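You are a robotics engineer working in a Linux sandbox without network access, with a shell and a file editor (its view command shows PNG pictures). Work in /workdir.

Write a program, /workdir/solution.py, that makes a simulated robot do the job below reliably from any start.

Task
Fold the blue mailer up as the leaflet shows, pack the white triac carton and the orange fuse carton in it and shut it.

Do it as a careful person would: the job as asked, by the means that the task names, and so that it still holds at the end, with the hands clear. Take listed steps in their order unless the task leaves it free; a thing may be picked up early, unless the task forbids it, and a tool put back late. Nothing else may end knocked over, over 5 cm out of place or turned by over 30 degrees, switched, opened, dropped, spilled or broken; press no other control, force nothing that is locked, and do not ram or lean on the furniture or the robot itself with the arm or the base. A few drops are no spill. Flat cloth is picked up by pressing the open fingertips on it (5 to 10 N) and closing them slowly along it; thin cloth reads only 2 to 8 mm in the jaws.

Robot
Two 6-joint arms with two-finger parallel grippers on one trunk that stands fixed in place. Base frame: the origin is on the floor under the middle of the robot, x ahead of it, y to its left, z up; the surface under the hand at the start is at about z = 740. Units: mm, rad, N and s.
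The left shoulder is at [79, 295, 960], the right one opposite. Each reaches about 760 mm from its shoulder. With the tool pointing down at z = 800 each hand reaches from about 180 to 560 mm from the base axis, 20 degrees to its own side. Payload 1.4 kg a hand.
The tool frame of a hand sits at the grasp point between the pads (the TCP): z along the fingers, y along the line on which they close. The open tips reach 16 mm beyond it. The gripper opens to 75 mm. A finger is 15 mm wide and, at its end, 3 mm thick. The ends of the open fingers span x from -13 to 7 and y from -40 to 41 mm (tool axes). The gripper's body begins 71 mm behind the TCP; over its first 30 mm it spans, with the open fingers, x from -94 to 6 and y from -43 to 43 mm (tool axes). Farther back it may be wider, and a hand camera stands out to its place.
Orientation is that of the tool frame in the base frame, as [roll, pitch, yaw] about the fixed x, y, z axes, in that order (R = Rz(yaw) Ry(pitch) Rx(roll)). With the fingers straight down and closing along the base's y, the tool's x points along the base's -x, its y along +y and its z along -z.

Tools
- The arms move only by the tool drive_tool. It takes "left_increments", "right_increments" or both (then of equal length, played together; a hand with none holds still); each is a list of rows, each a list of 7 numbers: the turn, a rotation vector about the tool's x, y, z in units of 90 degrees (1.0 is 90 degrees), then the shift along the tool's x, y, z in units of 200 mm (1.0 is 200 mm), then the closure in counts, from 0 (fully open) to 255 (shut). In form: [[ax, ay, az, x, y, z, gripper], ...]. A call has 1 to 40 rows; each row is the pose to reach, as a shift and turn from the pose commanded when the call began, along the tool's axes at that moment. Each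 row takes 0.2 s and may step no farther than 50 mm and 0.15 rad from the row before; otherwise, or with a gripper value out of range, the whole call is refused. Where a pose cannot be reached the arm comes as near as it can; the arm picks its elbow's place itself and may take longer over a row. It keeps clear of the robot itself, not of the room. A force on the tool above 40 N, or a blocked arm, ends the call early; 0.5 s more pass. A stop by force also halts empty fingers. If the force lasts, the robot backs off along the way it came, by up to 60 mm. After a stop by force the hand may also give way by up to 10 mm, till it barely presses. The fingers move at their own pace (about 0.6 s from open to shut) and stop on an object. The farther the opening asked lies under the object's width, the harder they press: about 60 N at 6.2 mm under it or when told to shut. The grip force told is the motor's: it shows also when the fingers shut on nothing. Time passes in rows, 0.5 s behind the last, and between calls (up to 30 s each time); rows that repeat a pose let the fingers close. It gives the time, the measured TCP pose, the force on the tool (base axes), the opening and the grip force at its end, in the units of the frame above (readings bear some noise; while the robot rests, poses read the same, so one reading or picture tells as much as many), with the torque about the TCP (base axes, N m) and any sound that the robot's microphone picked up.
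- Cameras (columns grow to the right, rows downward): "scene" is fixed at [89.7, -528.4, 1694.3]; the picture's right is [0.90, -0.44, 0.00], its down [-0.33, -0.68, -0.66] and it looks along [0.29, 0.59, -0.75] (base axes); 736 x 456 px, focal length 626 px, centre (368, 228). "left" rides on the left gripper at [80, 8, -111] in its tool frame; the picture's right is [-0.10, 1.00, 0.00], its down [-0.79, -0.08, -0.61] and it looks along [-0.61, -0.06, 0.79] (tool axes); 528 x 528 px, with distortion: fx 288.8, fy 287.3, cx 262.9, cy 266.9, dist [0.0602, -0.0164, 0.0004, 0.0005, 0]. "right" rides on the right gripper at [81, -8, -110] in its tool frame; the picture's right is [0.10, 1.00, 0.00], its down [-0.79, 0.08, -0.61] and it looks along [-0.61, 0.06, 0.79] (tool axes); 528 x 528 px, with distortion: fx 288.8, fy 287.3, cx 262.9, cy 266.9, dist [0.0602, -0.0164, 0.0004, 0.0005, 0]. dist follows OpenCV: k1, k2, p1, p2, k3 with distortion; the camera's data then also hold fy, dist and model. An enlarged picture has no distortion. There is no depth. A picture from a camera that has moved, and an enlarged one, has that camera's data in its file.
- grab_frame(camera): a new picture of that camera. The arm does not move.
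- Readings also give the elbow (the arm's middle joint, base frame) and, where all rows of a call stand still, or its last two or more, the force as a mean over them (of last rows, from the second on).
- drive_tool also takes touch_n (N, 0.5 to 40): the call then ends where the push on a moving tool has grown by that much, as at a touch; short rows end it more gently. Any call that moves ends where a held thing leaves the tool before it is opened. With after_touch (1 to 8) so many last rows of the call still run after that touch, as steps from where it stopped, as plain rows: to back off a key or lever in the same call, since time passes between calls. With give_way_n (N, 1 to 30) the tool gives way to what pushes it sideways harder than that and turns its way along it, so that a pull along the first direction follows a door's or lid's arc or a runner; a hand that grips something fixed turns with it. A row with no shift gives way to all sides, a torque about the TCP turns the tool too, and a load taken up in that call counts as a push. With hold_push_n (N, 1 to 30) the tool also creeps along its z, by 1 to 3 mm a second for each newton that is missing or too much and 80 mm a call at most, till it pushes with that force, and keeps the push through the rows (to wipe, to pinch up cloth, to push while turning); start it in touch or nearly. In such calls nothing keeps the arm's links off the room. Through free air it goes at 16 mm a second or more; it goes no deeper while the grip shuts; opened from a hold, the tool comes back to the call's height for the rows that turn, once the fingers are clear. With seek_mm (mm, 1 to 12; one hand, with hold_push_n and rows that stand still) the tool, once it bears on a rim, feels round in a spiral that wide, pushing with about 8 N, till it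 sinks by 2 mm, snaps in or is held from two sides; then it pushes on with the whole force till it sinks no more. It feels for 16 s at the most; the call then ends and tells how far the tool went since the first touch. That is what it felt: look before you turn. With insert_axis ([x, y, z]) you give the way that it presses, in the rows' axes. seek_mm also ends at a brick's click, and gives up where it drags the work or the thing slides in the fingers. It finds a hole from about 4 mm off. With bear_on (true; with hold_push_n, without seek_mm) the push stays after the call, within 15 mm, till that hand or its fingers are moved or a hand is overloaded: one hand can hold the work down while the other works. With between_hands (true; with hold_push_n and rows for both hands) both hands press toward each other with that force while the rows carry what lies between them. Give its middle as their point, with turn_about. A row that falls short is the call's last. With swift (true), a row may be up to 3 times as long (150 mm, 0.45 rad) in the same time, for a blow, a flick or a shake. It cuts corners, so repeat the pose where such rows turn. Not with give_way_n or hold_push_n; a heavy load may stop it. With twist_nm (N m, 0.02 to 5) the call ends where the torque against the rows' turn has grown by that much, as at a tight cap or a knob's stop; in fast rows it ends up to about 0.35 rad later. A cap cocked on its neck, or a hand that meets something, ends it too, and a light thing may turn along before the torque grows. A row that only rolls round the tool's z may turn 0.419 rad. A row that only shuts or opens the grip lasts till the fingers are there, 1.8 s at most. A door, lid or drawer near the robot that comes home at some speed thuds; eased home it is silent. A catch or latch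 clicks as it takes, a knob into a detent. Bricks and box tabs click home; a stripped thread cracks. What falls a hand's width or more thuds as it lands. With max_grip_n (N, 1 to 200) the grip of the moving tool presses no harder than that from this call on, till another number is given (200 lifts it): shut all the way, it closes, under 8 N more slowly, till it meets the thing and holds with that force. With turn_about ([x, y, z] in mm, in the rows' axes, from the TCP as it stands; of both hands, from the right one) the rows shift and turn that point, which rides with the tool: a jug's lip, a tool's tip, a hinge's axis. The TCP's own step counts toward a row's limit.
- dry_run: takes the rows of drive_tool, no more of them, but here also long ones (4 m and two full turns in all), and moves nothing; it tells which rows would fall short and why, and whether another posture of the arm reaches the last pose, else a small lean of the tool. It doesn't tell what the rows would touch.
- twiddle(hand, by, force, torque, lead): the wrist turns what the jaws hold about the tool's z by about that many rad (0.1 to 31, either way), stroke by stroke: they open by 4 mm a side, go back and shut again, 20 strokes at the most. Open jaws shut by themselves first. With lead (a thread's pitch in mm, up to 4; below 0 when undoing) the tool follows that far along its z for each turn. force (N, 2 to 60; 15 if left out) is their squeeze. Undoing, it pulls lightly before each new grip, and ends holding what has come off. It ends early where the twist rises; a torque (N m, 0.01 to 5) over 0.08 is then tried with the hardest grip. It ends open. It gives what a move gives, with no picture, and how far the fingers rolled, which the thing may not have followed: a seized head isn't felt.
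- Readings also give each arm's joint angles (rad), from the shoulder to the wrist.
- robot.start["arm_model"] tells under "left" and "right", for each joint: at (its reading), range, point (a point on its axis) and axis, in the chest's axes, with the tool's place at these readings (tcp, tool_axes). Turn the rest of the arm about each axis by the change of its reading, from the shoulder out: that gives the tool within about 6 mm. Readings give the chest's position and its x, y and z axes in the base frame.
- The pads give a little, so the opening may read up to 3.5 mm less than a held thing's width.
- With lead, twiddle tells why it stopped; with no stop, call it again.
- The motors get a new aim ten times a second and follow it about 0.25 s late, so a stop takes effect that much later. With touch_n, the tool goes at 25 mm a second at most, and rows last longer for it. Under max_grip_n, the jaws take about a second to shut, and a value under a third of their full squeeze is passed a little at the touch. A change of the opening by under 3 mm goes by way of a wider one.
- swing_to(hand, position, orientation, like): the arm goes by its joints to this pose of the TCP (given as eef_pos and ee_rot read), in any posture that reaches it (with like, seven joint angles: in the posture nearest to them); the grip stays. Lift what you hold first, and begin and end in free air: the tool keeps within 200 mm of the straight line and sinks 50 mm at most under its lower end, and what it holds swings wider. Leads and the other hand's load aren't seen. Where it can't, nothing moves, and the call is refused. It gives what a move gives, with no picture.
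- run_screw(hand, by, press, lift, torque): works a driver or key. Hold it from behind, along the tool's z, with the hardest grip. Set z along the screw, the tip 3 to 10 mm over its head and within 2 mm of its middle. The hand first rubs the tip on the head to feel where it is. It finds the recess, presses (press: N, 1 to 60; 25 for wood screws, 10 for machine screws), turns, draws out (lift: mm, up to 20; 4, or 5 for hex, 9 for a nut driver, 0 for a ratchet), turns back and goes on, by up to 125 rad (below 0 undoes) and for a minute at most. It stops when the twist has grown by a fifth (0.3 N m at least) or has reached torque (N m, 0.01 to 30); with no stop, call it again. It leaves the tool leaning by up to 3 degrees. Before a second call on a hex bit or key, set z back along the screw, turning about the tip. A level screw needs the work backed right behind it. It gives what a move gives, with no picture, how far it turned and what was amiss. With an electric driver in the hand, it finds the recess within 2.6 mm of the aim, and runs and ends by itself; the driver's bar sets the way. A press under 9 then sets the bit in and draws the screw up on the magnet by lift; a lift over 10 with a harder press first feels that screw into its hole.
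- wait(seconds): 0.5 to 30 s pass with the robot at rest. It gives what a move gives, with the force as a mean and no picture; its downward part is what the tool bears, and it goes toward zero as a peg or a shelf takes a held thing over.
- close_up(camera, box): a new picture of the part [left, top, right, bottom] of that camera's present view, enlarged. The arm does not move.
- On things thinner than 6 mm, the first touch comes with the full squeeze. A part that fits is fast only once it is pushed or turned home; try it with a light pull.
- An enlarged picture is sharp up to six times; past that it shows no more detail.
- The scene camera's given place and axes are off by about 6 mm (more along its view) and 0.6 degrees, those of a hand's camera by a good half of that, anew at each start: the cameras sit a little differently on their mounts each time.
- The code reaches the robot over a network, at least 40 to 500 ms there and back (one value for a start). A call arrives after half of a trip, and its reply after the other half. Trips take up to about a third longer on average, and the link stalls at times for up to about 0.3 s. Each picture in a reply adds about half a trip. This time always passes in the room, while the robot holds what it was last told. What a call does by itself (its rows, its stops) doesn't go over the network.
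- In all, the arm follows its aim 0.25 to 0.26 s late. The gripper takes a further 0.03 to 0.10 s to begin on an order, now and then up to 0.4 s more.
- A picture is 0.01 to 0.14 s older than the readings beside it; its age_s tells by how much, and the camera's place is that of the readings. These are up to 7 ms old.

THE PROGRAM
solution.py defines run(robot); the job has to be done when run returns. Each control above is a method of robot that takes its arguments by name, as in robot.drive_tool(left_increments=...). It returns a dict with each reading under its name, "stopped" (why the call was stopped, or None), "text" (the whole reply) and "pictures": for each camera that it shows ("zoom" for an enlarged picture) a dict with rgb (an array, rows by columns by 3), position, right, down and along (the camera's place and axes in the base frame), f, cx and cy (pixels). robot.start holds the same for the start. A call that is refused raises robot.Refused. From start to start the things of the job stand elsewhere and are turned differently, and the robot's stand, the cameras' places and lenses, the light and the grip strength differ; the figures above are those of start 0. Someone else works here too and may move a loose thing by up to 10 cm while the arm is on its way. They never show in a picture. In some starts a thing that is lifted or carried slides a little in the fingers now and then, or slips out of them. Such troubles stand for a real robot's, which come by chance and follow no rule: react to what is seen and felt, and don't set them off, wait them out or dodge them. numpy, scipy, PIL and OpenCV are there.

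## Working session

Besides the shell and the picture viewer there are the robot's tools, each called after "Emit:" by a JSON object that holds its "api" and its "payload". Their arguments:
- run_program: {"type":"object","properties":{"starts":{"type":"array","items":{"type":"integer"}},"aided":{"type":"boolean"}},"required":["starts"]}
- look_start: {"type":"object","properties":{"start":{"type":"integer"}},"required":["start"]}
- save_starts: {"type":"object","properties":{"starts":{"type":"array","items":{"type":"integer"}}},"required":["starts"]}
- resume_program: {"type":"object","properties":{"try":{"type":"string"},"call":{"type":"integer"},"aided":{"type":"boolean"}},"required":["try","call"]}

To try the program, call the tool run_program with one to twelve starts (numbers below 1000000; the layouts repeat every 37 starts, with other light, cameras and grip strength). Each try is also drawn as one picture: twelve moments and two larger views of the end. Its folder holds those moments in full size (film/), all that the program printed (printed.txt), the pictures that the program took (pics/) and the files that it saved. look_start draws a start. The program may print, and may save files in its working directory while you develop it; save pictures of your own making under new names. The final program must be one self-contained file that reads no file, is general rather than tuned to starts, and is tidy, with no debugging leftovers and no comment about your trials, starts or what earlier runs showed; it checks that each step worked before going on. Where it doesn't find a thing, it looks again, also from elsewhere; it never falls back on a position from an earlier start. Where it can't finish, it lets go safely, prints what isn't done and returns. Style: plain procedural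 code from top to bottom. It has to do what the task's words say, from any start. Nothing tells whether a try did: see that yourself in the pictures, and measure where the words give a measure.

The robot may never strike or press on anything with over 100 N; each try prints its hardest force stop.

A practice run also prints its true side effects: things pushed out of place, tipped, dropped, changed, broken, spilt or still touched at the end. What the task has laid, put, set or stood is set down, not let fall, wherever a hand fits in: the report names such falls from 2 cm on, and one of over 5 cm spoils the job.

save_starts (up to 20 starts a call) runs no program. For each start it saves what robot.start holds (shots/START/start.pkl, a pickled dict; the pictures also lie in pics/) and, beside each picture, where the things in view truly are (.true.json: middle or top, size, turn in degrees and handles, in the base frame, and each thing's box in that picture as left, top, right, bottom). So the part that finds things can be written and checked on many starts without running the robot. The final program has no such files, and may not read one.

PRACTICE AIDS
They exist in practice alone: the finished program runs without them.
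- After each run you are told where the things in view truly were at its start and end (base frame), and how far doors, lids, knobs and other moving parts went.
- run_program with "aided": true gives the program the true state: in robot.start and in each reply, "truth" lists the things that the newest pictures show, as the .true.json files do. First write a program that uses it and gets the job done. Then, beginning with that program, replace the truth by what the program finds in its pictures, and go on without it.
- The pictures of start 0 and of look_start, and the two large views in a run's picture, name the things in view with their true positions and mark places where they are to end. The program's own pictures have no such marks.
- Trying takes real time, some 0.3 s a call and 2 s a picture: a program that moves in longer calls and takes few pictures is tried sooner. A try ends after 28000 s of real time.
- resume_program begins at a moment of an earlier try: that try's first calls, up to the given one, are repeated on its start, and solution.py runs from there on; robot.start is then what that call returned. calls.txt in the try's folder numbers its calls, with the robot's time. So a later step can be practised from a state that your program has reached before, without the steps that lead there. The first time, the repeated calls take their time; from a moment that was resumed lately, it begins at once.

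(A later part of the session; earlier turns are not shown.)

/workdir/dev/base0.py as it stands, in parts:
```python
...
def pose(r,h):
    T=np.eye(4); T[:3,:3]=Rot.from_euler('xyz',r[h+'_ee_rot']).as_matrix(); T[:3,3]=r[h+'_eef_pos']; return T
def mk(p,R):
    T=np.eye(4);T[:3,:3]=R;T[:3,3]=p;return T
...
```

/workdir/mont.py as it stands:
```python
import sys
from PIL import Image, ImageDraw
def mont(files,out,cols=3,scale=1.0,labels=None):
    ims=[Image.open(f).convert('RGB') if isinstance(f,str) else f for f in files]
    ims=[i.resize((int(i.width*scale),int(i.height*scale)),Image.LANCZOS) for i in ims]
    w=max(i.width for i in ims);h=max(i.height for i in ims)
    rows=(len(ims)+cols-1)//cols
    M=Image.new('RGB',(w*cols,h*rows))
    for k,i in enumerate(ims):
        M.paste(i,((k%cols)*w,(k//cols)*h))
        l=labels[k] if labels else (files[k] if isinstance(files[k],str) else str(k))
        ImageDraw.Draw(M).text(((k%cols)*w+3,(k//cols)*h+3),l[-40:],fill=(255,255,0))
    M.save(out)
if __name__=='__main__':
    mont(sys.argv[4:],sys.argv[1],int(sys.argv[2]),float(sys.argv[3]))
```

View /tmp/rect.png

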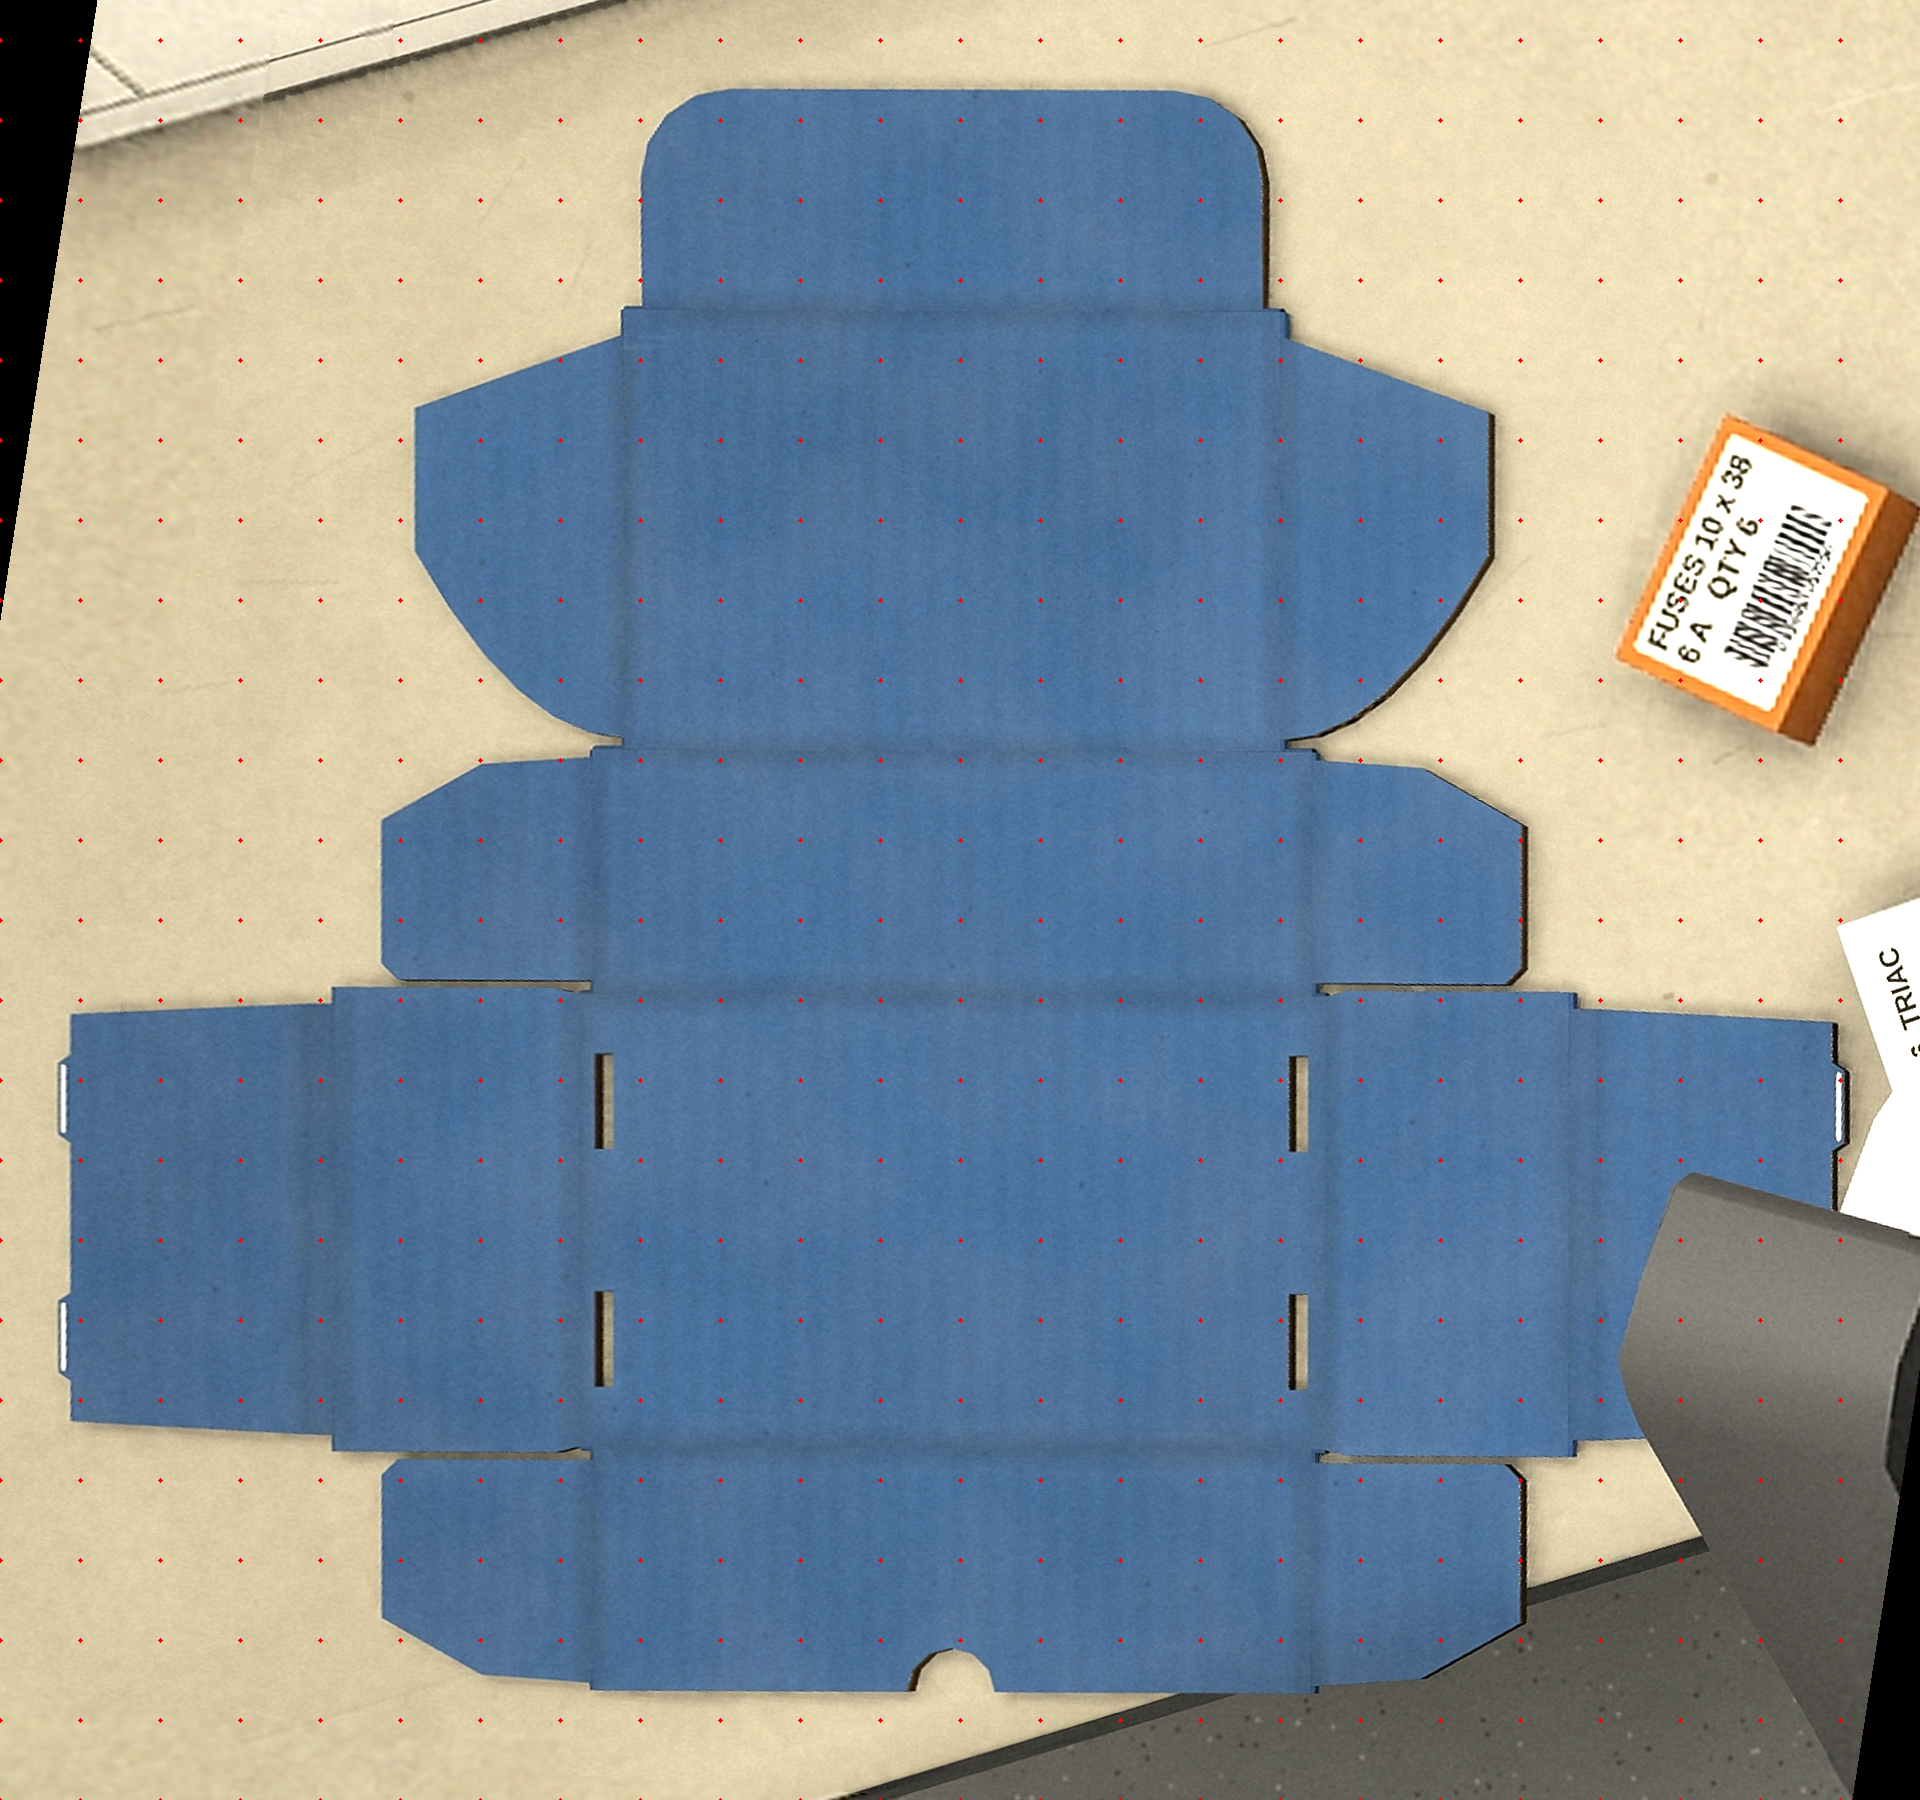

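```bash
cd /workdir; cat > dev/kin0.py <<'EOF'
import pickle,numpy as np,cv2
from scipy.spatial.transform import Rotation as Rot
import sys; sys.path.insert(0,'dev')
from base0 import *
np.set_printoptions(precision=2,suppress=True,linewidth=160)
for st in [0,1,5]:
  s=pickle.load(open(f'shots/{st}/start.pkl','rb'))
  for h in ['left','right']:
    m=s['arm_model'][h]
    # zero pose
    J=[0,1,3,4,5,6]
    def fkall(q):
        T=np.eye(4);out=[]
        for j in J:
            a=np.array(m['axis'][j]);a/=np.linalg.norm(a);p=np.array(m['point'][j])
            out.append((T[:3,:3]@p+T[:3,3],T[:3,:3]@a))
            R=Rot.from_rotvec(a*(q[j]-m['at'][j])).as_matrix();T=T@mk(p-R@p,R)
        return out,T@mk(m['tcp'],np.array(m['tool_axes']).T)
    o,T=fkall([0,0,0,np.pi/2,np.pi/2,np.pi/2,0])
    print(st,h);print(np.array([np.r_[p,a] for p,a in o]));print(T[:3])
    for c in [h]:
        p=s['pictures'][c];C=mk(p['position'],np.array([p['right'],p['down'],p['along']]).T)
        print((np.linalg.inv(pose(s,h))@C)[:3].round(3),p['f'],p['fy'],p['cx'],p['cy'],p['dist'])
s=pickle.load(open(f'shots/0/start.pkl','rb'));m=s['arm_model']['left']
L=pickle.load(open('runs/003_start0/log.pkl','rb'))
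for r in L[7::2]:
    o,T=fkall(r['left_joint angles']);T[:3,3]+=[0,0,960]
    D=np.linalg.inv(pose(r,'left'))@T
    print(D[:3,3],Rot.from_matrix(D[:3,:3]).as_rotvec(degrees=True))
EOF
python3 dev/kin0.py
```

```text
0 left
[[ 60.   300.   -40.9    0.     0.    -1.  ]
 [ 80.01 300.02   0.     0.     1.     0.  ]
 [ 80.07 300.   263.98   0.     1.    -0.  ]
 [324.99 299.93 324.     0.     1.    -0.  ]
 [364.52 299.97 250.03   1.    -0.    -0.  ]
 [324.97 299.97 214.7   -0.     0.     1.  ]]
[[ -1.     0.     0.   281.06]
 [  0.     1.    -0.   300.01]
 [ -0.    -0.    -1.    83.66]]
[[  -0.1    -0.79   -0.61   81.04]
 [   0.99   -0.08   -0.06    7.67]
 [  -0.     -0.61    0.79 -111.  ]] 288.8 287.3 262.9 266.9 [ 0.06 -0.02  0.    0.    0.  ]
0 right
[[  60.   -300.    -40.9     0.      0.      1.  ]
 [  79.98 -300.02    0.     -0.      1.      0.  ]
 [  80.02 -300.01  263.99   -0.      1.      0.  ]
 [ 325.01 -299.97  324.07   -0.      1.      0.  ]
 [ 364.46 -300.02  250.09   -1.      0.     -0.  ]
 [ 325.   -299.96  214.76    0.     -0.     -1.  ]]
[[  -1.      0.      0.    280.94]
 [  -0.      1.     -0.   -300.  ]
 [  -0.     -0.     -1.     83.73]]
[[   0.1    -0.79   -0.61   80.83]
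 [   0.99    0.08    0.06   -7.52]
 [  -0.     -0.61    0.79 -110.7 ]] 288.8 287.3 262.9 266.9 [ 0.06 -0.02  0.    0.    0.  ]
1 left
[[ 60.   300.   -40.9    0.     0.    -1.  ]
 [ 79.99 299.96   0.    -0.     1.     0.  ]
 [ 80.   299.94 263.97  -0.     1.     0.  ]
 [325.   299.96 323.97  -0.     1.     0.  ]
 [364.51 300.02 249.92   1.     0.    -0.  ]
 [324.98 300.03 214.66   0.     0.     1.  ]]
[[ -1.     0.    -0.   281.04]
 [ -0.     1.    -0.   300.02]
 [  0.    -0.    -1.    83.73]]
[[  -0.1    -0.79   -0.61   80.46]
 [   0.99   -0.08   -0.06    8.12]
 [   0.     -0.61    0.79 -110.75]] 288.8 287.3 262.9 266.9 [ 0.06 -0.02  0.    0.    0.  ]
1 right
[[  60.   -300.    -40.9     0.      0.      1.  ]
 [  80.01 -300.01   -0.     -0.      1.      0.  ]
 [  79.97 -299.99  263.99   -0.      1.      0.  ]
 [ 324.94 -300.    324.04   -0.      1.      0.  ]
 [ 364.5  -300.03  249.99   -1.     -0.     -0.  ]
 [ 325.03 -300.04  214.74    0.     -0.     -1.  ]]
[[  -1.     -0.      0.    281.05]
 [  -0.      1.     -0.   -300.01]
 [  -0.     -0.     -1.     83.73]]
[[   0.1    -0.79   -0.61   79.96]
 [   0.99    0.08    0.06   -8.22]
 [   0.     -0.61    0.79 -111.08]] 288.8 287.3 262.9 266.9 [ 0.06 -0.02  0.    0.    0.  ]
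5 left
[[ 60.   300.   -40.9    0.     0.    -1.  ]
 [ 80.04 299.98  -0.     0.     1.     0.  ]
 [ 79.99 300.   263.95   0.     1.    -0.  ]
 [324.96 299.99 323.94   0.     1.    -0.  ]
 [364.52 299.98 250.     1.    -0.    -0.  ]
 [324.99 300.04 214.63   0.    -0.     1.  ]]
[[ -1.    -0.    -0.   280.97]
 [ -0.     1.     0.   300.04]
 [  0.     0.    -1.    83.63]]
[[  -0.1    -0.79   -0.61   81.14]
 [   0.99   -0.08   -0.06    8.12]
 [   0.     -0.61    0.79 -110.94]] 288.8 287.3 262.9 266.9 [ 0.06 -0.02  0.    0.    0.  ]
5 right
[[  60.   -300.    -40.9     0.      0.      1.  ]
 [  79.99 -299.94    0.      0.      1.      0.  ]
 [  80.   -300.01  264.04    0.      1.     -0.  ]
 [ 325.01 -299.97  324.02    0.      1.     -0.  ]
 [ 364.47 -300.01  250.     -1.      0.      0.  ]
 [ 324.99 -300.03  214.72   -0.     -0.     -1.  ]]
[[  -1.      0.     -0.    281.05]
 [   0.      1.     -0.   -299.99]
 [  -0.     -0.     -1.     83.69]]
[[   0.1    -0.79   -0.61   80.21]
 [   0.99    0.08    0.06   -7.84]
 [   0.     -0.61    0.79 -111.2 ]] 288.8 287.3 262.9 266.9 [ 0.06 -0.02  0.    0.    0.  ]
[ 0.03 -0.03  0.32] [ 0.11  0.08 -0.03]
[ 0.34 -0.02 -0.26] [-0.05 -0.04 -0.03]
[-0.55  0.08 -0.35] [ 0.02 -0.1  -0.09]
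[-0.47 -0.1   0.21] [ 0.03 -0.06 -0.02]
[0.36 0.8  0.37] [-0.07  0.08 -0.07]
[ 0.11  0.49 -0.1 ] [-0.13  0.04 -0.02]
[ 0.21 -0.03  0.1 ] [-0.02  0.08 -0.14]
[0.57 0.36 0.19] [-0.11  0.08 -0.03]
```

```bash
cd /workdir; cat > dev/geo.py <<'EOF'
import numpy as np
import cv2
from scipy.spatial.transform import Rotation as Rot
from scipy.optimize import least_squares

HANDS = ("left", "right")
TABLE = 740.0


def frame(p=(0, 0, 0), R=None):
    T = np.eye(4)
    T[:3, 3] = p
    if R is not None:
        T[:3, :3] = R
    return T


def turn(axis, deg):
    return cv2.Rodrigues(np.asarray(axis, float) * np.radians(deg))[0]


def rx(deg):
    return turn((1, 0, 0), deg)


def ry(deg):
    return turn((0, 1, 0), deg)


def rz(deg):
    return turn((0, 0, 1), deg)


def about(point, axis, deg):
    R = turn(axis, deg)
    return frame(np.asarray(point, float) - R @ point, R)


def inv(T):
    return frame(-T[:3, :3].T @ T[:3, 3], T[:3, :3].T)


def at(T, P):
    return np.asarray(P, float) @ T[:3, :3].T + T[:3, 3]


def unit(v):
    v = np.asarray(v, float)
    return v / np.linalg.norm(v, axis=-1, keepdims=True)


def rotvec(R):
    return Rot.from_matrix(R).as_rotvec()


def twist(v):
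    return frame(v[:3], cv2.Rodrigues(np.asarray(v[3:6], float))[0])


DOWN = np.diag([-1.0, 1.0, -1.0])

# ---------------------------------------------------------------- arms
# Joints: base yaw, shoulder, elbow, wrist pitch, wrist yaw, roll; each zero with the upper arm
# upright, the forearm level and the fingers straight down.
SIDE = {"left": 1.0, "right": -1.0}
Q_LOW = np.array([-2.5, -1.53, -1.53, -3.10, -1.53, -2.05])
Q_HIGH = np.array([2.5, 2.05, 1.48, -0.036, 1.53, 2.05])
JOINT_POINT = np.array([[0, 0, 0], [20, 0, 0], [20, 0, 264], [265, 0, 324], [265, 0, 250], [265, 0, 250.0]])
JOINT_AXIS = np.array([[0, 0, 1], [0, 1, 0], [0, 1, 0], [0, 1, 0], [1, 0, 0], [0, 0, 1.0]])
TOOL_ZERO = frame((221, 0, 83.7), DOWN)


def arm_frames(hand, q):
    T = frame((60, 300 * SIDE[hand], 960))
    out = []
    for p, a, angle in zip(JOINT_POINT, JOINT_AXIS, q):
        T = T @ about(p, a, np.degrees(angle))
        out.append(T)
    return out


def forward(hand, q):
    return arm_frames(hand, q)[-1] @ TOOL_ZERO


def joints_for(hand, T):
    """Joint angles for a tool pose, and the least margin (rad) to their limits; negative if out of reach."""
    w = at(T, (-44, 0, -166.3)) - (60, 300 * SIDE[hand], 960)
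    yaw = np.arctan2(w[1], w[0])
    R = rz(-np.degrees(yaw)) @ T[:3, :3] @ DOWN
    up = R[:, 2]
    pitch, lean = np.arctan2(up[0], up[2]), -np.arcsin(np.clip(up[1], -1, 1))
    rest = (ry(np.degrees(pitch)) @ rx(np.degrees(lean))).T @ R
    r, z = np.hypot(w[0], w[1]) + 74 * np.sin(pitch) - 20, w[2] + 74 * np.cos(pitch)
    fore, d = np.hypot(245, 60), np.hypot(r, z)
    bend = np.arccos(np.clip((d * d - 264 ** 2 - fore ** 2) / (2 * 264 * fore), -1, 1))
    shoulder = np.arctan2(r, z) - np.arctan2(fore * np.sin(bend), 264 + fore * np.cos(bend))
    elbow = bend - np.arctan2(245, 60)
    q = np.array([yaw, shoulder, elbow, pitch - shoulder - elbow, lean, np.arctan2(rest[1, 0], rest[0, 0])])
    return q, min(np.min(q - Q_LOW), np.min(Q_HIGH - q), (264 + fore - 4 - d) / 100)


def read_pose(reply, hand):
    return frame(reply[hand + "_eef_pos"], Rot.from_euler("xyz", reply[hand + "_ee_rot"]).as_matrix())


def to_robot_joints(hand, q):
    s = SIDE[hand]
    return [-s * q[0], q[1], 0.0, q[2] + np.pi / 2, q[3] + np.pi / 2, s * q[4] + np.pi / 2, s * q[5]]


# ---------------------------------------------------------------- the mailer
# Mailer frame: origin on the table under the middle of the floor panel, x to the right, y toward the lid.
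CARD = 2.9


def mirrored(half):
    return half + [(-x, y) for x, y in half[::-1]]


def make_panels():
    """name: (parent, point on the hinge, hinge axis, outline), all as the blank lies flat."""
    panels = {
        "floor": (None, None, None, mirrored([(93.3, -56.5), (93.3, 56.5)])),
        "front": ("floor", (0, -56.5), (-1, 0, 0), mirrored(
            [(0, -106.8), (5.5, -108.2), (9.5, -112.2), (11, -117.6), (90.2, -117.6), (90.2, -56.5)])[:-1]),
        "back": ("floor", (0, 56.5), (1, 0, 0), mirrored([(90.2, 56.5), (90.2, 118.4)])),
        "lid": ("back", (0, 118.4), (1, 0, 0), mirrored([(82.3, 118.4), (82.3, 228.4)])),
        "flap": ("lid", (0, 228.4), (1, 0, 0), mirrored(
            [(77.6, 228.4), (77.6, 260), (76.2, 269), (71, 276.3), (63.5, 281.2), (54.5, 283)])),
    }
    for s, side in ((-1, "left"), (1, "right")):
        ear = [(90, 59.7), (138, 59.7), (142.6, 64.1), (142.6, 99.6), (117.4, 113.6), (90, 116)]
        for name, parent, x, outline in (
            ("front ear", "front", 90, [(x, -y) for x, y in ear[::-1]]),
            ("back ear", "back", 90, ear),
            ("outer", "floor", 93.3, [(93.3, -57.7), (154.6, -57.7), (154.6, 57.7), (93.3, 57.7)]),
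            ("top", side + " outer", 154.2, [(154.6, -53.9), (161.2, -53.7), (161.2, 53.7), (154.6, 53.9)]),
            ("inner", side + " top", 161.2, [(161.2, -53.7), (220.2, -50.7), (220.2, -40.6), (223.4, -38.8),
                                             (223.4, -20.8), (220.2, -19), (220.2, 19), (223.4, 20.8),
                                             (223.4, 38.8), (220.2, 40.6), (220.2, 50.7), (161.2, 53.7)]),
            ("wing", "lid", 81.6, [(82.3, 120.4), (90.5, 122.1), (99.2, 125.8), (108, 132.3), (116.7, 141),
                                   (125.5, 152.5), (134.2, 167), (134.2, 202.7), (82.3, 220.7)]),
        ):
            panels[side + " " + name] = (parent, (s * x, 0), (0, -s, 0), [(s * x, y) for x, y in outline[::s]])
    return panels


PANELS = make_panels()
SLOTS = [[(s * 84.7, t * 18), (s * 89.2, t * 18), (s * 89.2, t * 41.7), (s * 84.7, t * 41.7)]
         for s in (-1, 1) for t in (-1, 1)]


def panel_frames(angles):
    """Where each panel is, as the motion from its flat place, for the given fold angles (degrees)."""
    frames = {"floor": np.eye(4)}
    for name, (parent, point, axis, _) in PANELS.items():
        if parent:
            frames[name] = frames[parent] @ about(np.array([*point, CARD / 2]), axis, angles.get(name, 0.0))
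    return frames


def camera_pose(pic):
    U, _, V = np.linalg.svd(np.array([pic["right"], pic["down"], pic["along"]], float).T)
    return frame(pic["position"], U @ V)


def project(pic, P):
    """Pixels of points given in the camera's own frame."""
    z = np.maximum(P[..., 2], 1.0)
    x, y = P[..., 0] / z, P[..., 1] / z
    if "dist" in pic:
        k1, k2, p1, p2, _ = pic["dist"]
        r2 = np.minimum(x * x + y * y, 3.0)
        k = 1 + r2 * (k1 + k2 * r2)
        x, y = x * k + 2 * p1 * x * y + p2 * (r2 + 2 * x * x), y * k + 2 * p2 * x * y + p1 * (r2 + 2 * y * y)
    return np.stack([pic["f"] * x + pic["cx"], pic.get("fy", pic["f"]) * y + pic["cy"]], -1)
EOF
cat > dev/t1.py <<'EOF'
import sys,pickle; sys.path.insert(0,'dev')
from geo import *
np.set_printoptions(precision=3,suppress=True,linewidth=160)
L=pickle.load(open('runs/003_start0/log.pkl','rb'))
for r in L[7::2]:
  for h in HANDS:
    q,m=joints_for(h,read_pose(r,h))
    print(h,np.array(to_robot_joints(h,q))-r[h+'_joint angles'],m, np.abs(forward(h,q)-read_pose(r,h)).max())
EOF
python3 dev/t1.py
```

```text
left [ 0.001 -0.001  0.    -0.001  0.     0.002  0.   ] 0.009723145431891018 7.806255641895632e-17
right [ 0.    -0.001  0.    -0.    -0.    -0.002 -0.   ] 0.11322273102929695 3.3306690738754696e-16
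left [-0.001  0.002  0.    -0.002  0.    -0.001 -0.001] 0.2815277145264403 1.1368683772161603e-13
right [ 0.     0.001  0.    -0.    -0.001 -0.002 -0.   ] 0.11331393626824446 1.1368683772161603e-13
left [ 0.001  0.     0.     0.001  0.     0.    -0.001] 0.6047518349066081 1.1368683772161603e-13
right [ 0.     0.001  0.    -0.    -0.001 -0.002 -0.   ] 0.11331393626824446 1.1368683772161603e-13
left [-0.    -0.001  0.     0.001  0.001  0.001 -0.001] 0.7167134855907624 2.2737367544323206e-13
right [ 0.     0.     0.     0.    -0.001 -0.002 -0.001] 0.11340500142661472 3.3306690738754696e-16
left [ 0.001  0.003  0.    -0.008  0.003 -0.001 -0.   ] -0.01667630739842707 1.1368683772161603e-13
right [-0.    -0.     0.     0.001 -0.001 -0.002 -0.001] 0.11349592660785121 5.684341886080802e-14
left [ 0.    -0.     0.     0.    -0.002 -0.001 -0.   ] 0.6172833871242962 1.1368683772161603e-13
right [-0.    -0.     0.     0.001 -0.001 -0.002 -0.001] 0.11358671191521377 5.684341886080802e-14
left [ 0.    -0.     0.    -0.001  0.001 -0.002 -0.002] 0.6280639150064966 1.1368683772161603e-13
right [-0.    -0.002  0.     0.    -0.001 -0.002 -0.001] 0.11350512100310642 1.1368683772161603e-13
left [ 0.    -0.001  0.    -0.001  0.001 -0.002 -0.001] 0.37824192635035603 1.1368683772161603e-13
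right [-0.001 -0.001  0.    -0.     0.    -0.001  0.001] 0.11264407542260699 5.684341886080802e-14
```

```bash
cd /workdir; cat > dev/flat.py <<'EOF'
from geo import *
def flat_outline(step=4.0):
    """Points and outward normals along the blank's free edges."""
    S=4;m=np.zeros((500*S,500*S),np.uint8)
    px=lambda P:np.round((np.array(P)+(250,150))*S).astype(np.int32)
    for n,(_,_,_,o) in PANELS.items(): cv2.fillPoly(m,[px(o)],1)
    for o in SLOTS: cv2.fillPoly(m,[px(o)],0)
    P=[];N=[]
    for o,sg in [(v[3],1) for v in PANELS.values()]+[(o,-1) for o in SLOTS]:
        o=np.array(o,float); sg*=np.sign(cv2.contourArea(o.astype(np.float32),True))
        for a,b in zip(o,np.roll(o,-1,0)):
            L=np.linalg.norm(b-a)
            if L<3.5: continue
            k=max(1,int(L/step)); n=sg*np.array([b[1]-a[1],a[0]-b[0]])/L
            for t in (np.arange(k)+.5)/k:
                p=a+t*(b-a); q=px([p+n*d for d in (1.2,2.5,3.6)])
                if not m[q[:,1],q[:,0]].any(): P.append([*p,CARD]);N.append([*n,0])
    return np.array(P),np.array(N)
FP,FN=flat_outline()
def blueness(rgb):
    f=cv2.GaussianBlur(rgb.astype(np.float32),(0,0),0.7)
    return (f[...,2]-f[...,0])/(f[...,2]+f[...,0]+20)
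def samp(im,uv):
    return cv2.remap(im,uv[...,0].astype(np.float32),uv[...,1].astype(np.float32),cv2.INTER_LINEAR,borderMode=cv2.BORDER_CONSTANT,borderValue=np.nan)
def fit_flat(pic,CM,draw=None,ranges=(40,30,20,12,8,5,4,3)):
    """CM: mailer in camera frame"""
    f=cv2.GaussianBlur(pic['rgb'].astype(np.float32),(0,0),0.6)
    bl=blueness(pic['rgb']); diff=f[...,2]-f[...,0]; dark=(f.max(-1))
    for rg in ranges:
        uv=project(pic,at(CM,FP)); t=project(pic,at(CM,FP+np.cross([0,0,1],FN)*.5))-uv
        n=unit(np.stack([t[:,1],-t[:,0]],-1)); n*=np.sign(np.sum(n*(project(pic,at(CM,FP+FN*.5))-uv),-1))[:,None]
        s=np.arange(-rg-3,rg+3.1,0.5); g=uv[:,None]+n[:,None]*s[None,:,None]
        b=samp(bl,g); d=samp(diff,g); k=samp(dark,g)
        sc=np.nan_to_num((d[:,5:-7]-d[:,7:-5])*(b[:,0:-12]>0.15)*(b[:,12:]<0.1)*((k[:,12:]>0.6*k[:,:-12])))
        sc=sc*np.exp(-(s[6:-6]/rg)**2/2)
        i=np.clip(sc.argmax(1),1,sc.shape[1]-2); a=np.arange(len(i)); ok=(sc[a,i]>6)&(at(CM,FP)[:,2]>20)
        den=sc[a,i-1]-2*sc[a,i]+sc[a,i+1]; off=s[6:-6][i]+0.5*np.clip(0.5*(sc[a,i-1]-sc[a,i+1])/np.minimum(den,-1e-6),-1,1)
        tg=uv+n*off[:,None]
        def res(v): return np.sum((project(pic,at(twist(v)@CM,FP[ok]))-tg[ok])*n[ok],-1)
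        sol=least_squares(lambda v:np.r_[res(v),v[:3]/30*rg/10],np.zeros(6),loss='cauchy',f_scale=max(0.5,rg/8),x_scale=[1,1,1,.005,.005,.005])
        CM=twist(sol.x)@CM
    r=res(np.zeros(6)); J=sol.jac; cov=np.linalg.inv(J.T@J)*0.3**2
    if draw is not None:
        im=cv2.resize(pic['rgb'],None,fx=2,fy=2,interpolation=cv2.INTER_CUBIC)
        for p,o in zip(project(pic,at(CM,FP)),ok): cv2.circle(im,tuple(np.round(p*2+.5).astype(int).tolist()),1,(255,0,0) if o else (255,255,0),-1)
        draw.append(im)
    return CM,(np.abs(r)<1).sum(),ok.sum(),np.median(np.abs(r)),cov
EOF
cat > dev/t2.py <<'EOF'
import sys,pickle; sys.path.insert(0,'dev');sys.path.insert(0,'.')
from flat import *
from mont import mont
from PIL import Image
np.set_printoptions(precision=2,suppress=True,linewidth=160)
L=pickle.load(open('runs/003_start0/log.pkl','rb'))
M=frame((379,131,740),rz(-107));D=[]
for r,g in zip(L[7::2],L[8::2]):
    pic=g['pictures']['left'];C=camera_pose(pic);T=read_pose(r,'left')
    CM,a,b,e,cov=fit_flat(pic,inv(C)@M,D)
    Tt=M@inv(CM)@inv(C)@T
    print(np.degrees(joints_for('left',T)[0]),a,b,round(e,2),Tt[:3,3]-T[:3,3],np.degrees(rotvec(Tt[:3,:3]@T[:3,:3].T)),np.degrees(joints_for('left',Tt)[0]-joints_for('left',T)[0]))
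mont([Image.fromarray(d) for d in D],'/tmp/m1.png',4,0.45)
EOF
python3 dev/t2.py
```

```text
[-7.85  8.28 -6.33 -2.62  0.13  7.64] 377 377 0.1 [ 4.75  5.12 -3.96] [0.68 1.59 1.51] [ 1.01  2.24 -1.43  0.85  0.47  0.5 ]
[ -6.67  27.4   -9.1  -18.19  -0.05   6.64] 251 261 0.13 [ 4.73  3.59 -4.12] [0.57 1.99 1.27] [ 0.59  3.13 -3.39  2.3   0.34  0.69]
[ -7.02  23.81  13.54 -36.71   0.01   6.93] 196 200 0.14 [ 4.9   5.34 -4.22] [0.64 1.98 1.54] [ 0.95  3.04 -3.04  2.04  0.39  0.61]
[ 12.1   27.17  16.03 -43.13   0.23 -12.01] 99 113 0.17 [ 4.73  0.24 -4.63] [-0.1   1.9   1.35] [-0.09  3.08 -3.23  2.04  0.28  1.44]
[ -8.54  66.29 -65.34  -6.41  -0.05   8.3 ] 121 127 0.13 [ -9.93   8.29 -20.42] [1.16 5.47 1.62] [  0.74   8.22 -10.9    8.26   0.41   0.86]
[  0.39  16.38  21.24 -37.43  -0.05  43.99] 167 171 0.13 [ 1.04  5.24 -5.04] [0.12 2.13 1.19] [ 0.96  2.44 -1.71  1.4   0.14  0.23]
[-13.59  11.51  26.85 -38.05  -0.08 -75.82] 242 257 0.13 [ 2.85 -0.68 -5.56] [0.83 1.41 1.59] [-0.18  2.75 -1.86  0.69  0.44  1.77]
[ -7.51 -16.55  63.13 -91.04   5.01   5.29] 204 216 0.13 [ 7.97  5.31 -7.29] [-0.58  2.07  1.51] [ 1.65  4.42 -2.36 -0.04 -0.69  0.47]
```

View /tmp/m1.png

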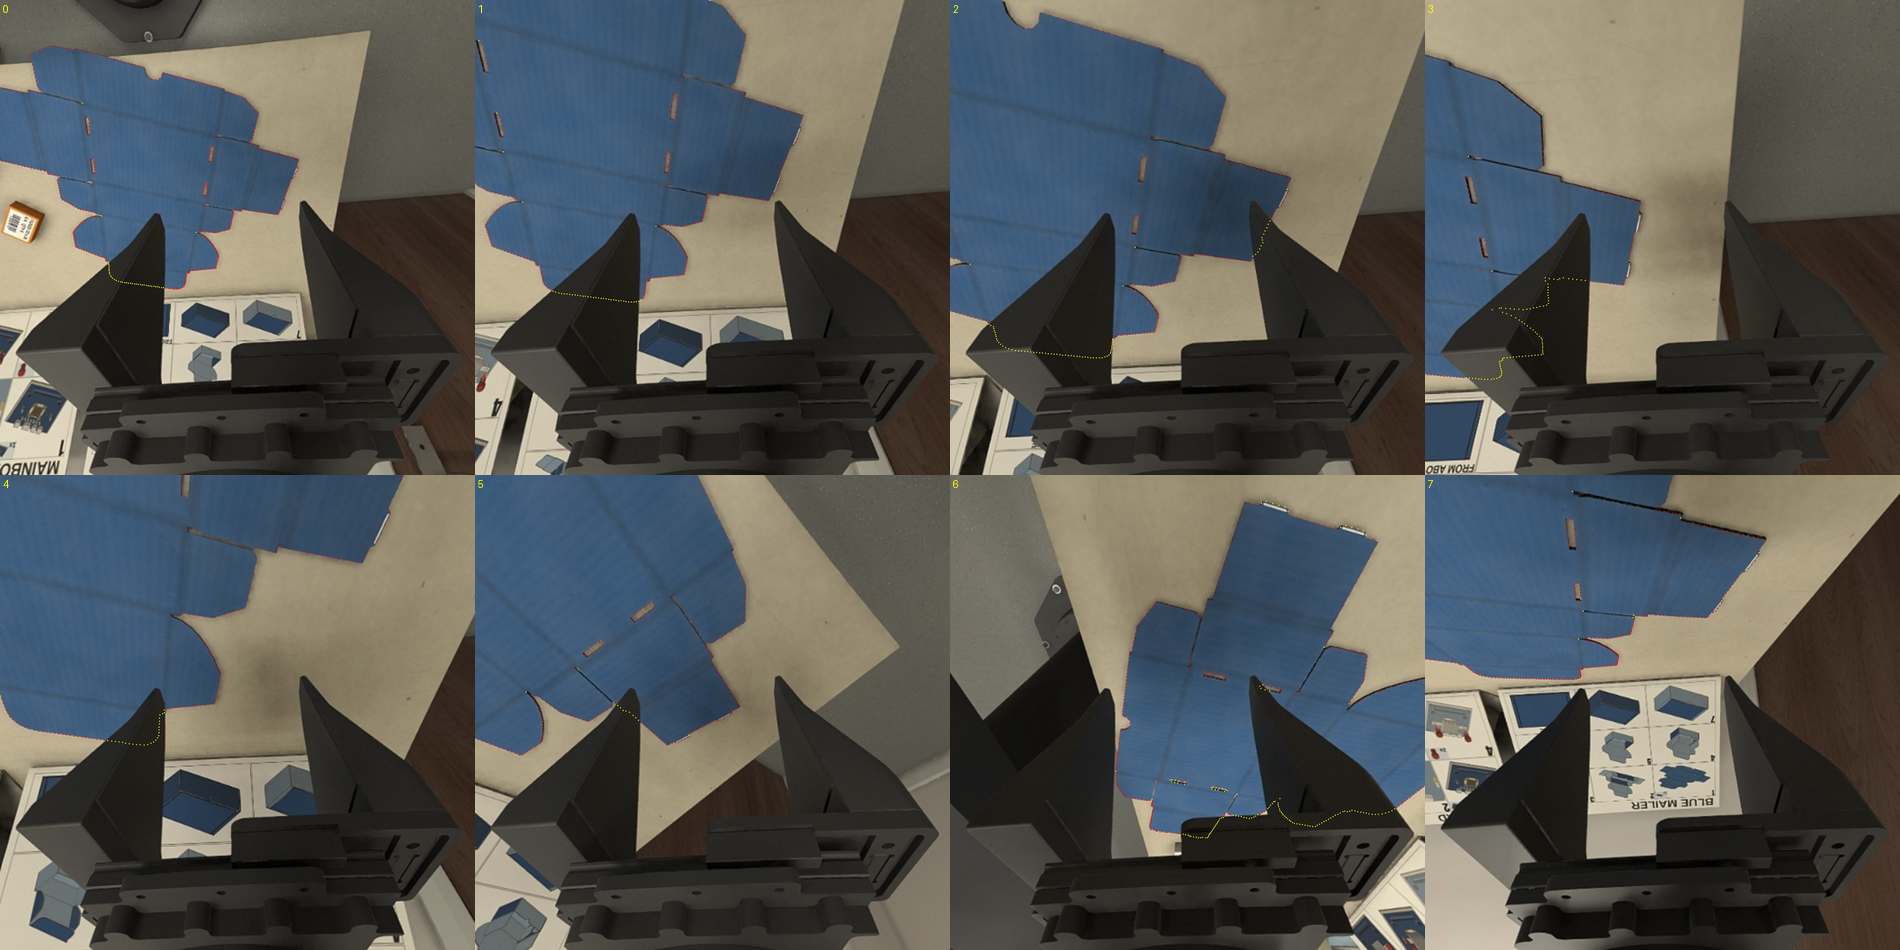

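```bash
cd /workdir; cat > dev/mv0.py <<'EOF'
import pickle, time
from PIL import Image
class Bot:
    def __init__(s,robot):
        s.r=robot; s.last=robot.start; s.cmd={h:read_pose(robot.start,h) for h in HANDS}; s.g={'left':0,'right':0}; s.log=[]
    def go(s,step=40,hold=1,**kw):
        tg={h:kw.pop(h) for h in HANDS if h in kw}
        for h in HANDS:
            if 'g'+h[0] in kw:
                s.g[h]=kw.pop('g'+h[0]); tg.setdefault(h,s.cmd[h])
        D={h:inv(s.cmd[h])@tg[h] for h in tg}
        n=max(max(np.linalg.norm(d[:3,3])/step,np.linalg.norm(rotvec(d[:3,:3]))/0.14) for d in D.values())
        n=min(40-hold,max(1,int(np.ceil(n))))
        for h,d in D.items():
            rv=rotvec(d[:3,:3])
            kw[h+'_increments']=[[*(rv*k/n/(np.pi/2)).tolist(),*(d[:3,3]*k/n/200).tolist(),s.g[h]] for k in list(range(1,n+1))+[n]*hold]
        r=s.r.drive_tool(**kw); s.last=r; s.cmd.update(tg)
        if r['stopped'] or 'short' in r['text']:
            print('STOP',r['stopped'],[l for l in r['text'].split('\n') if 'short' in l])
            for h in tg: s.cmd[h]=read_pose(r,h)
        return r
    def swing(s,h,T):
        r=s.r.swing_to(hand=h,position=T[:3,3].tolist(),orientation=Rot.from_matrix(T[:3,:3]).as_euler('xyz').tolist(),like=[float(x) for x in to_robot_joints(h,joints_for(h,T)[0])])
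        s.last=r; s.cmd[h]=T; return r
    def zoom(s,P,half,cam='scene'):
        p=s.r.start['pictures']['scene'] if cam=='scene' else None
        c=at(inv(camera_pose(p)),P); uv=project(p,c); w=half*p['f']/c[2]
        return s.r.close_up(camera='scene',box=[int(uv[0]-w*1.6),int(uv[1]-w),int(uv[0]+w*1.6),int(uv[1]+w)])
def truth(r,n):
    return next((t for t in r.get('truth',[]) if t['name']==n),None)
EOF
cat dev/geo.py dev/mv0.py > solution.py; cat >> solution.py <<'EOF'
def run(robot):
    b=Bot(robot); L=[]
    t=truth(robot.start,'blue mailer'); M=frame([*t['centre'][:2],740],rz(t['yaw']))
    park={'left':frame([250,480,980],DOWN),'right':frame([250,-480,980],DOWN)}
    b.go(**park)
    rng=np.random.default_rng(1)
    for h in HANDS:
        n=0;tries=0
        while n<36 and tries<200000:
            tries+=1
            p=at(M,[rng.uniform(-200,200),rng.uniform(-120,120),rng.uniform(60,200)])
            tilt=rng.normal(0,22,2)
            T=frame(p,rx(tilt[0])@ry(tilt[1])@rz(rng.uniform(-130,130))@DOWN)
            if np.hypot(*tilt)>50: continue
            C=T@frame([80,0,-111],np.array([[0,1,0],[-.79,0,-.61],[-.61,0,.79]]).T)
            look=at(C,unit([0,-.35,1]))-C[:3,3]
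            if look[2]>-0.4: continue
            hit=at(inv(M),C[:3,3]+look*(740-C[2,3])/look[2])
            if abs(hit[0])>170 or abs(hit[1]-30)>140 or p[0]<200: continue
            D=inv(b.cmd[h])@T
            if min(joints_for(h,b.cmd[h]@frame(D[:3,3]*k,cv2.Rodrigues(rotvec(D[:3,:3])*k)[0]))[1] for k in np.linspace(0.05,1,20))<0.08: continue
            r=b.go(**{h:T}); g=robot.grab_frame(camera=h); L.append((h,T,r,g)); n+=1
        b.go(**{h:frame(b.cmd[h][:3,3]*[1,1,0]+[0,0,920],b.cmd[h][:3,:3])})
        b.swing(h,park[h])
    pickle.dump((M,L),open('log.pkl','wb'))
EOF
```

```text
(no output)
```

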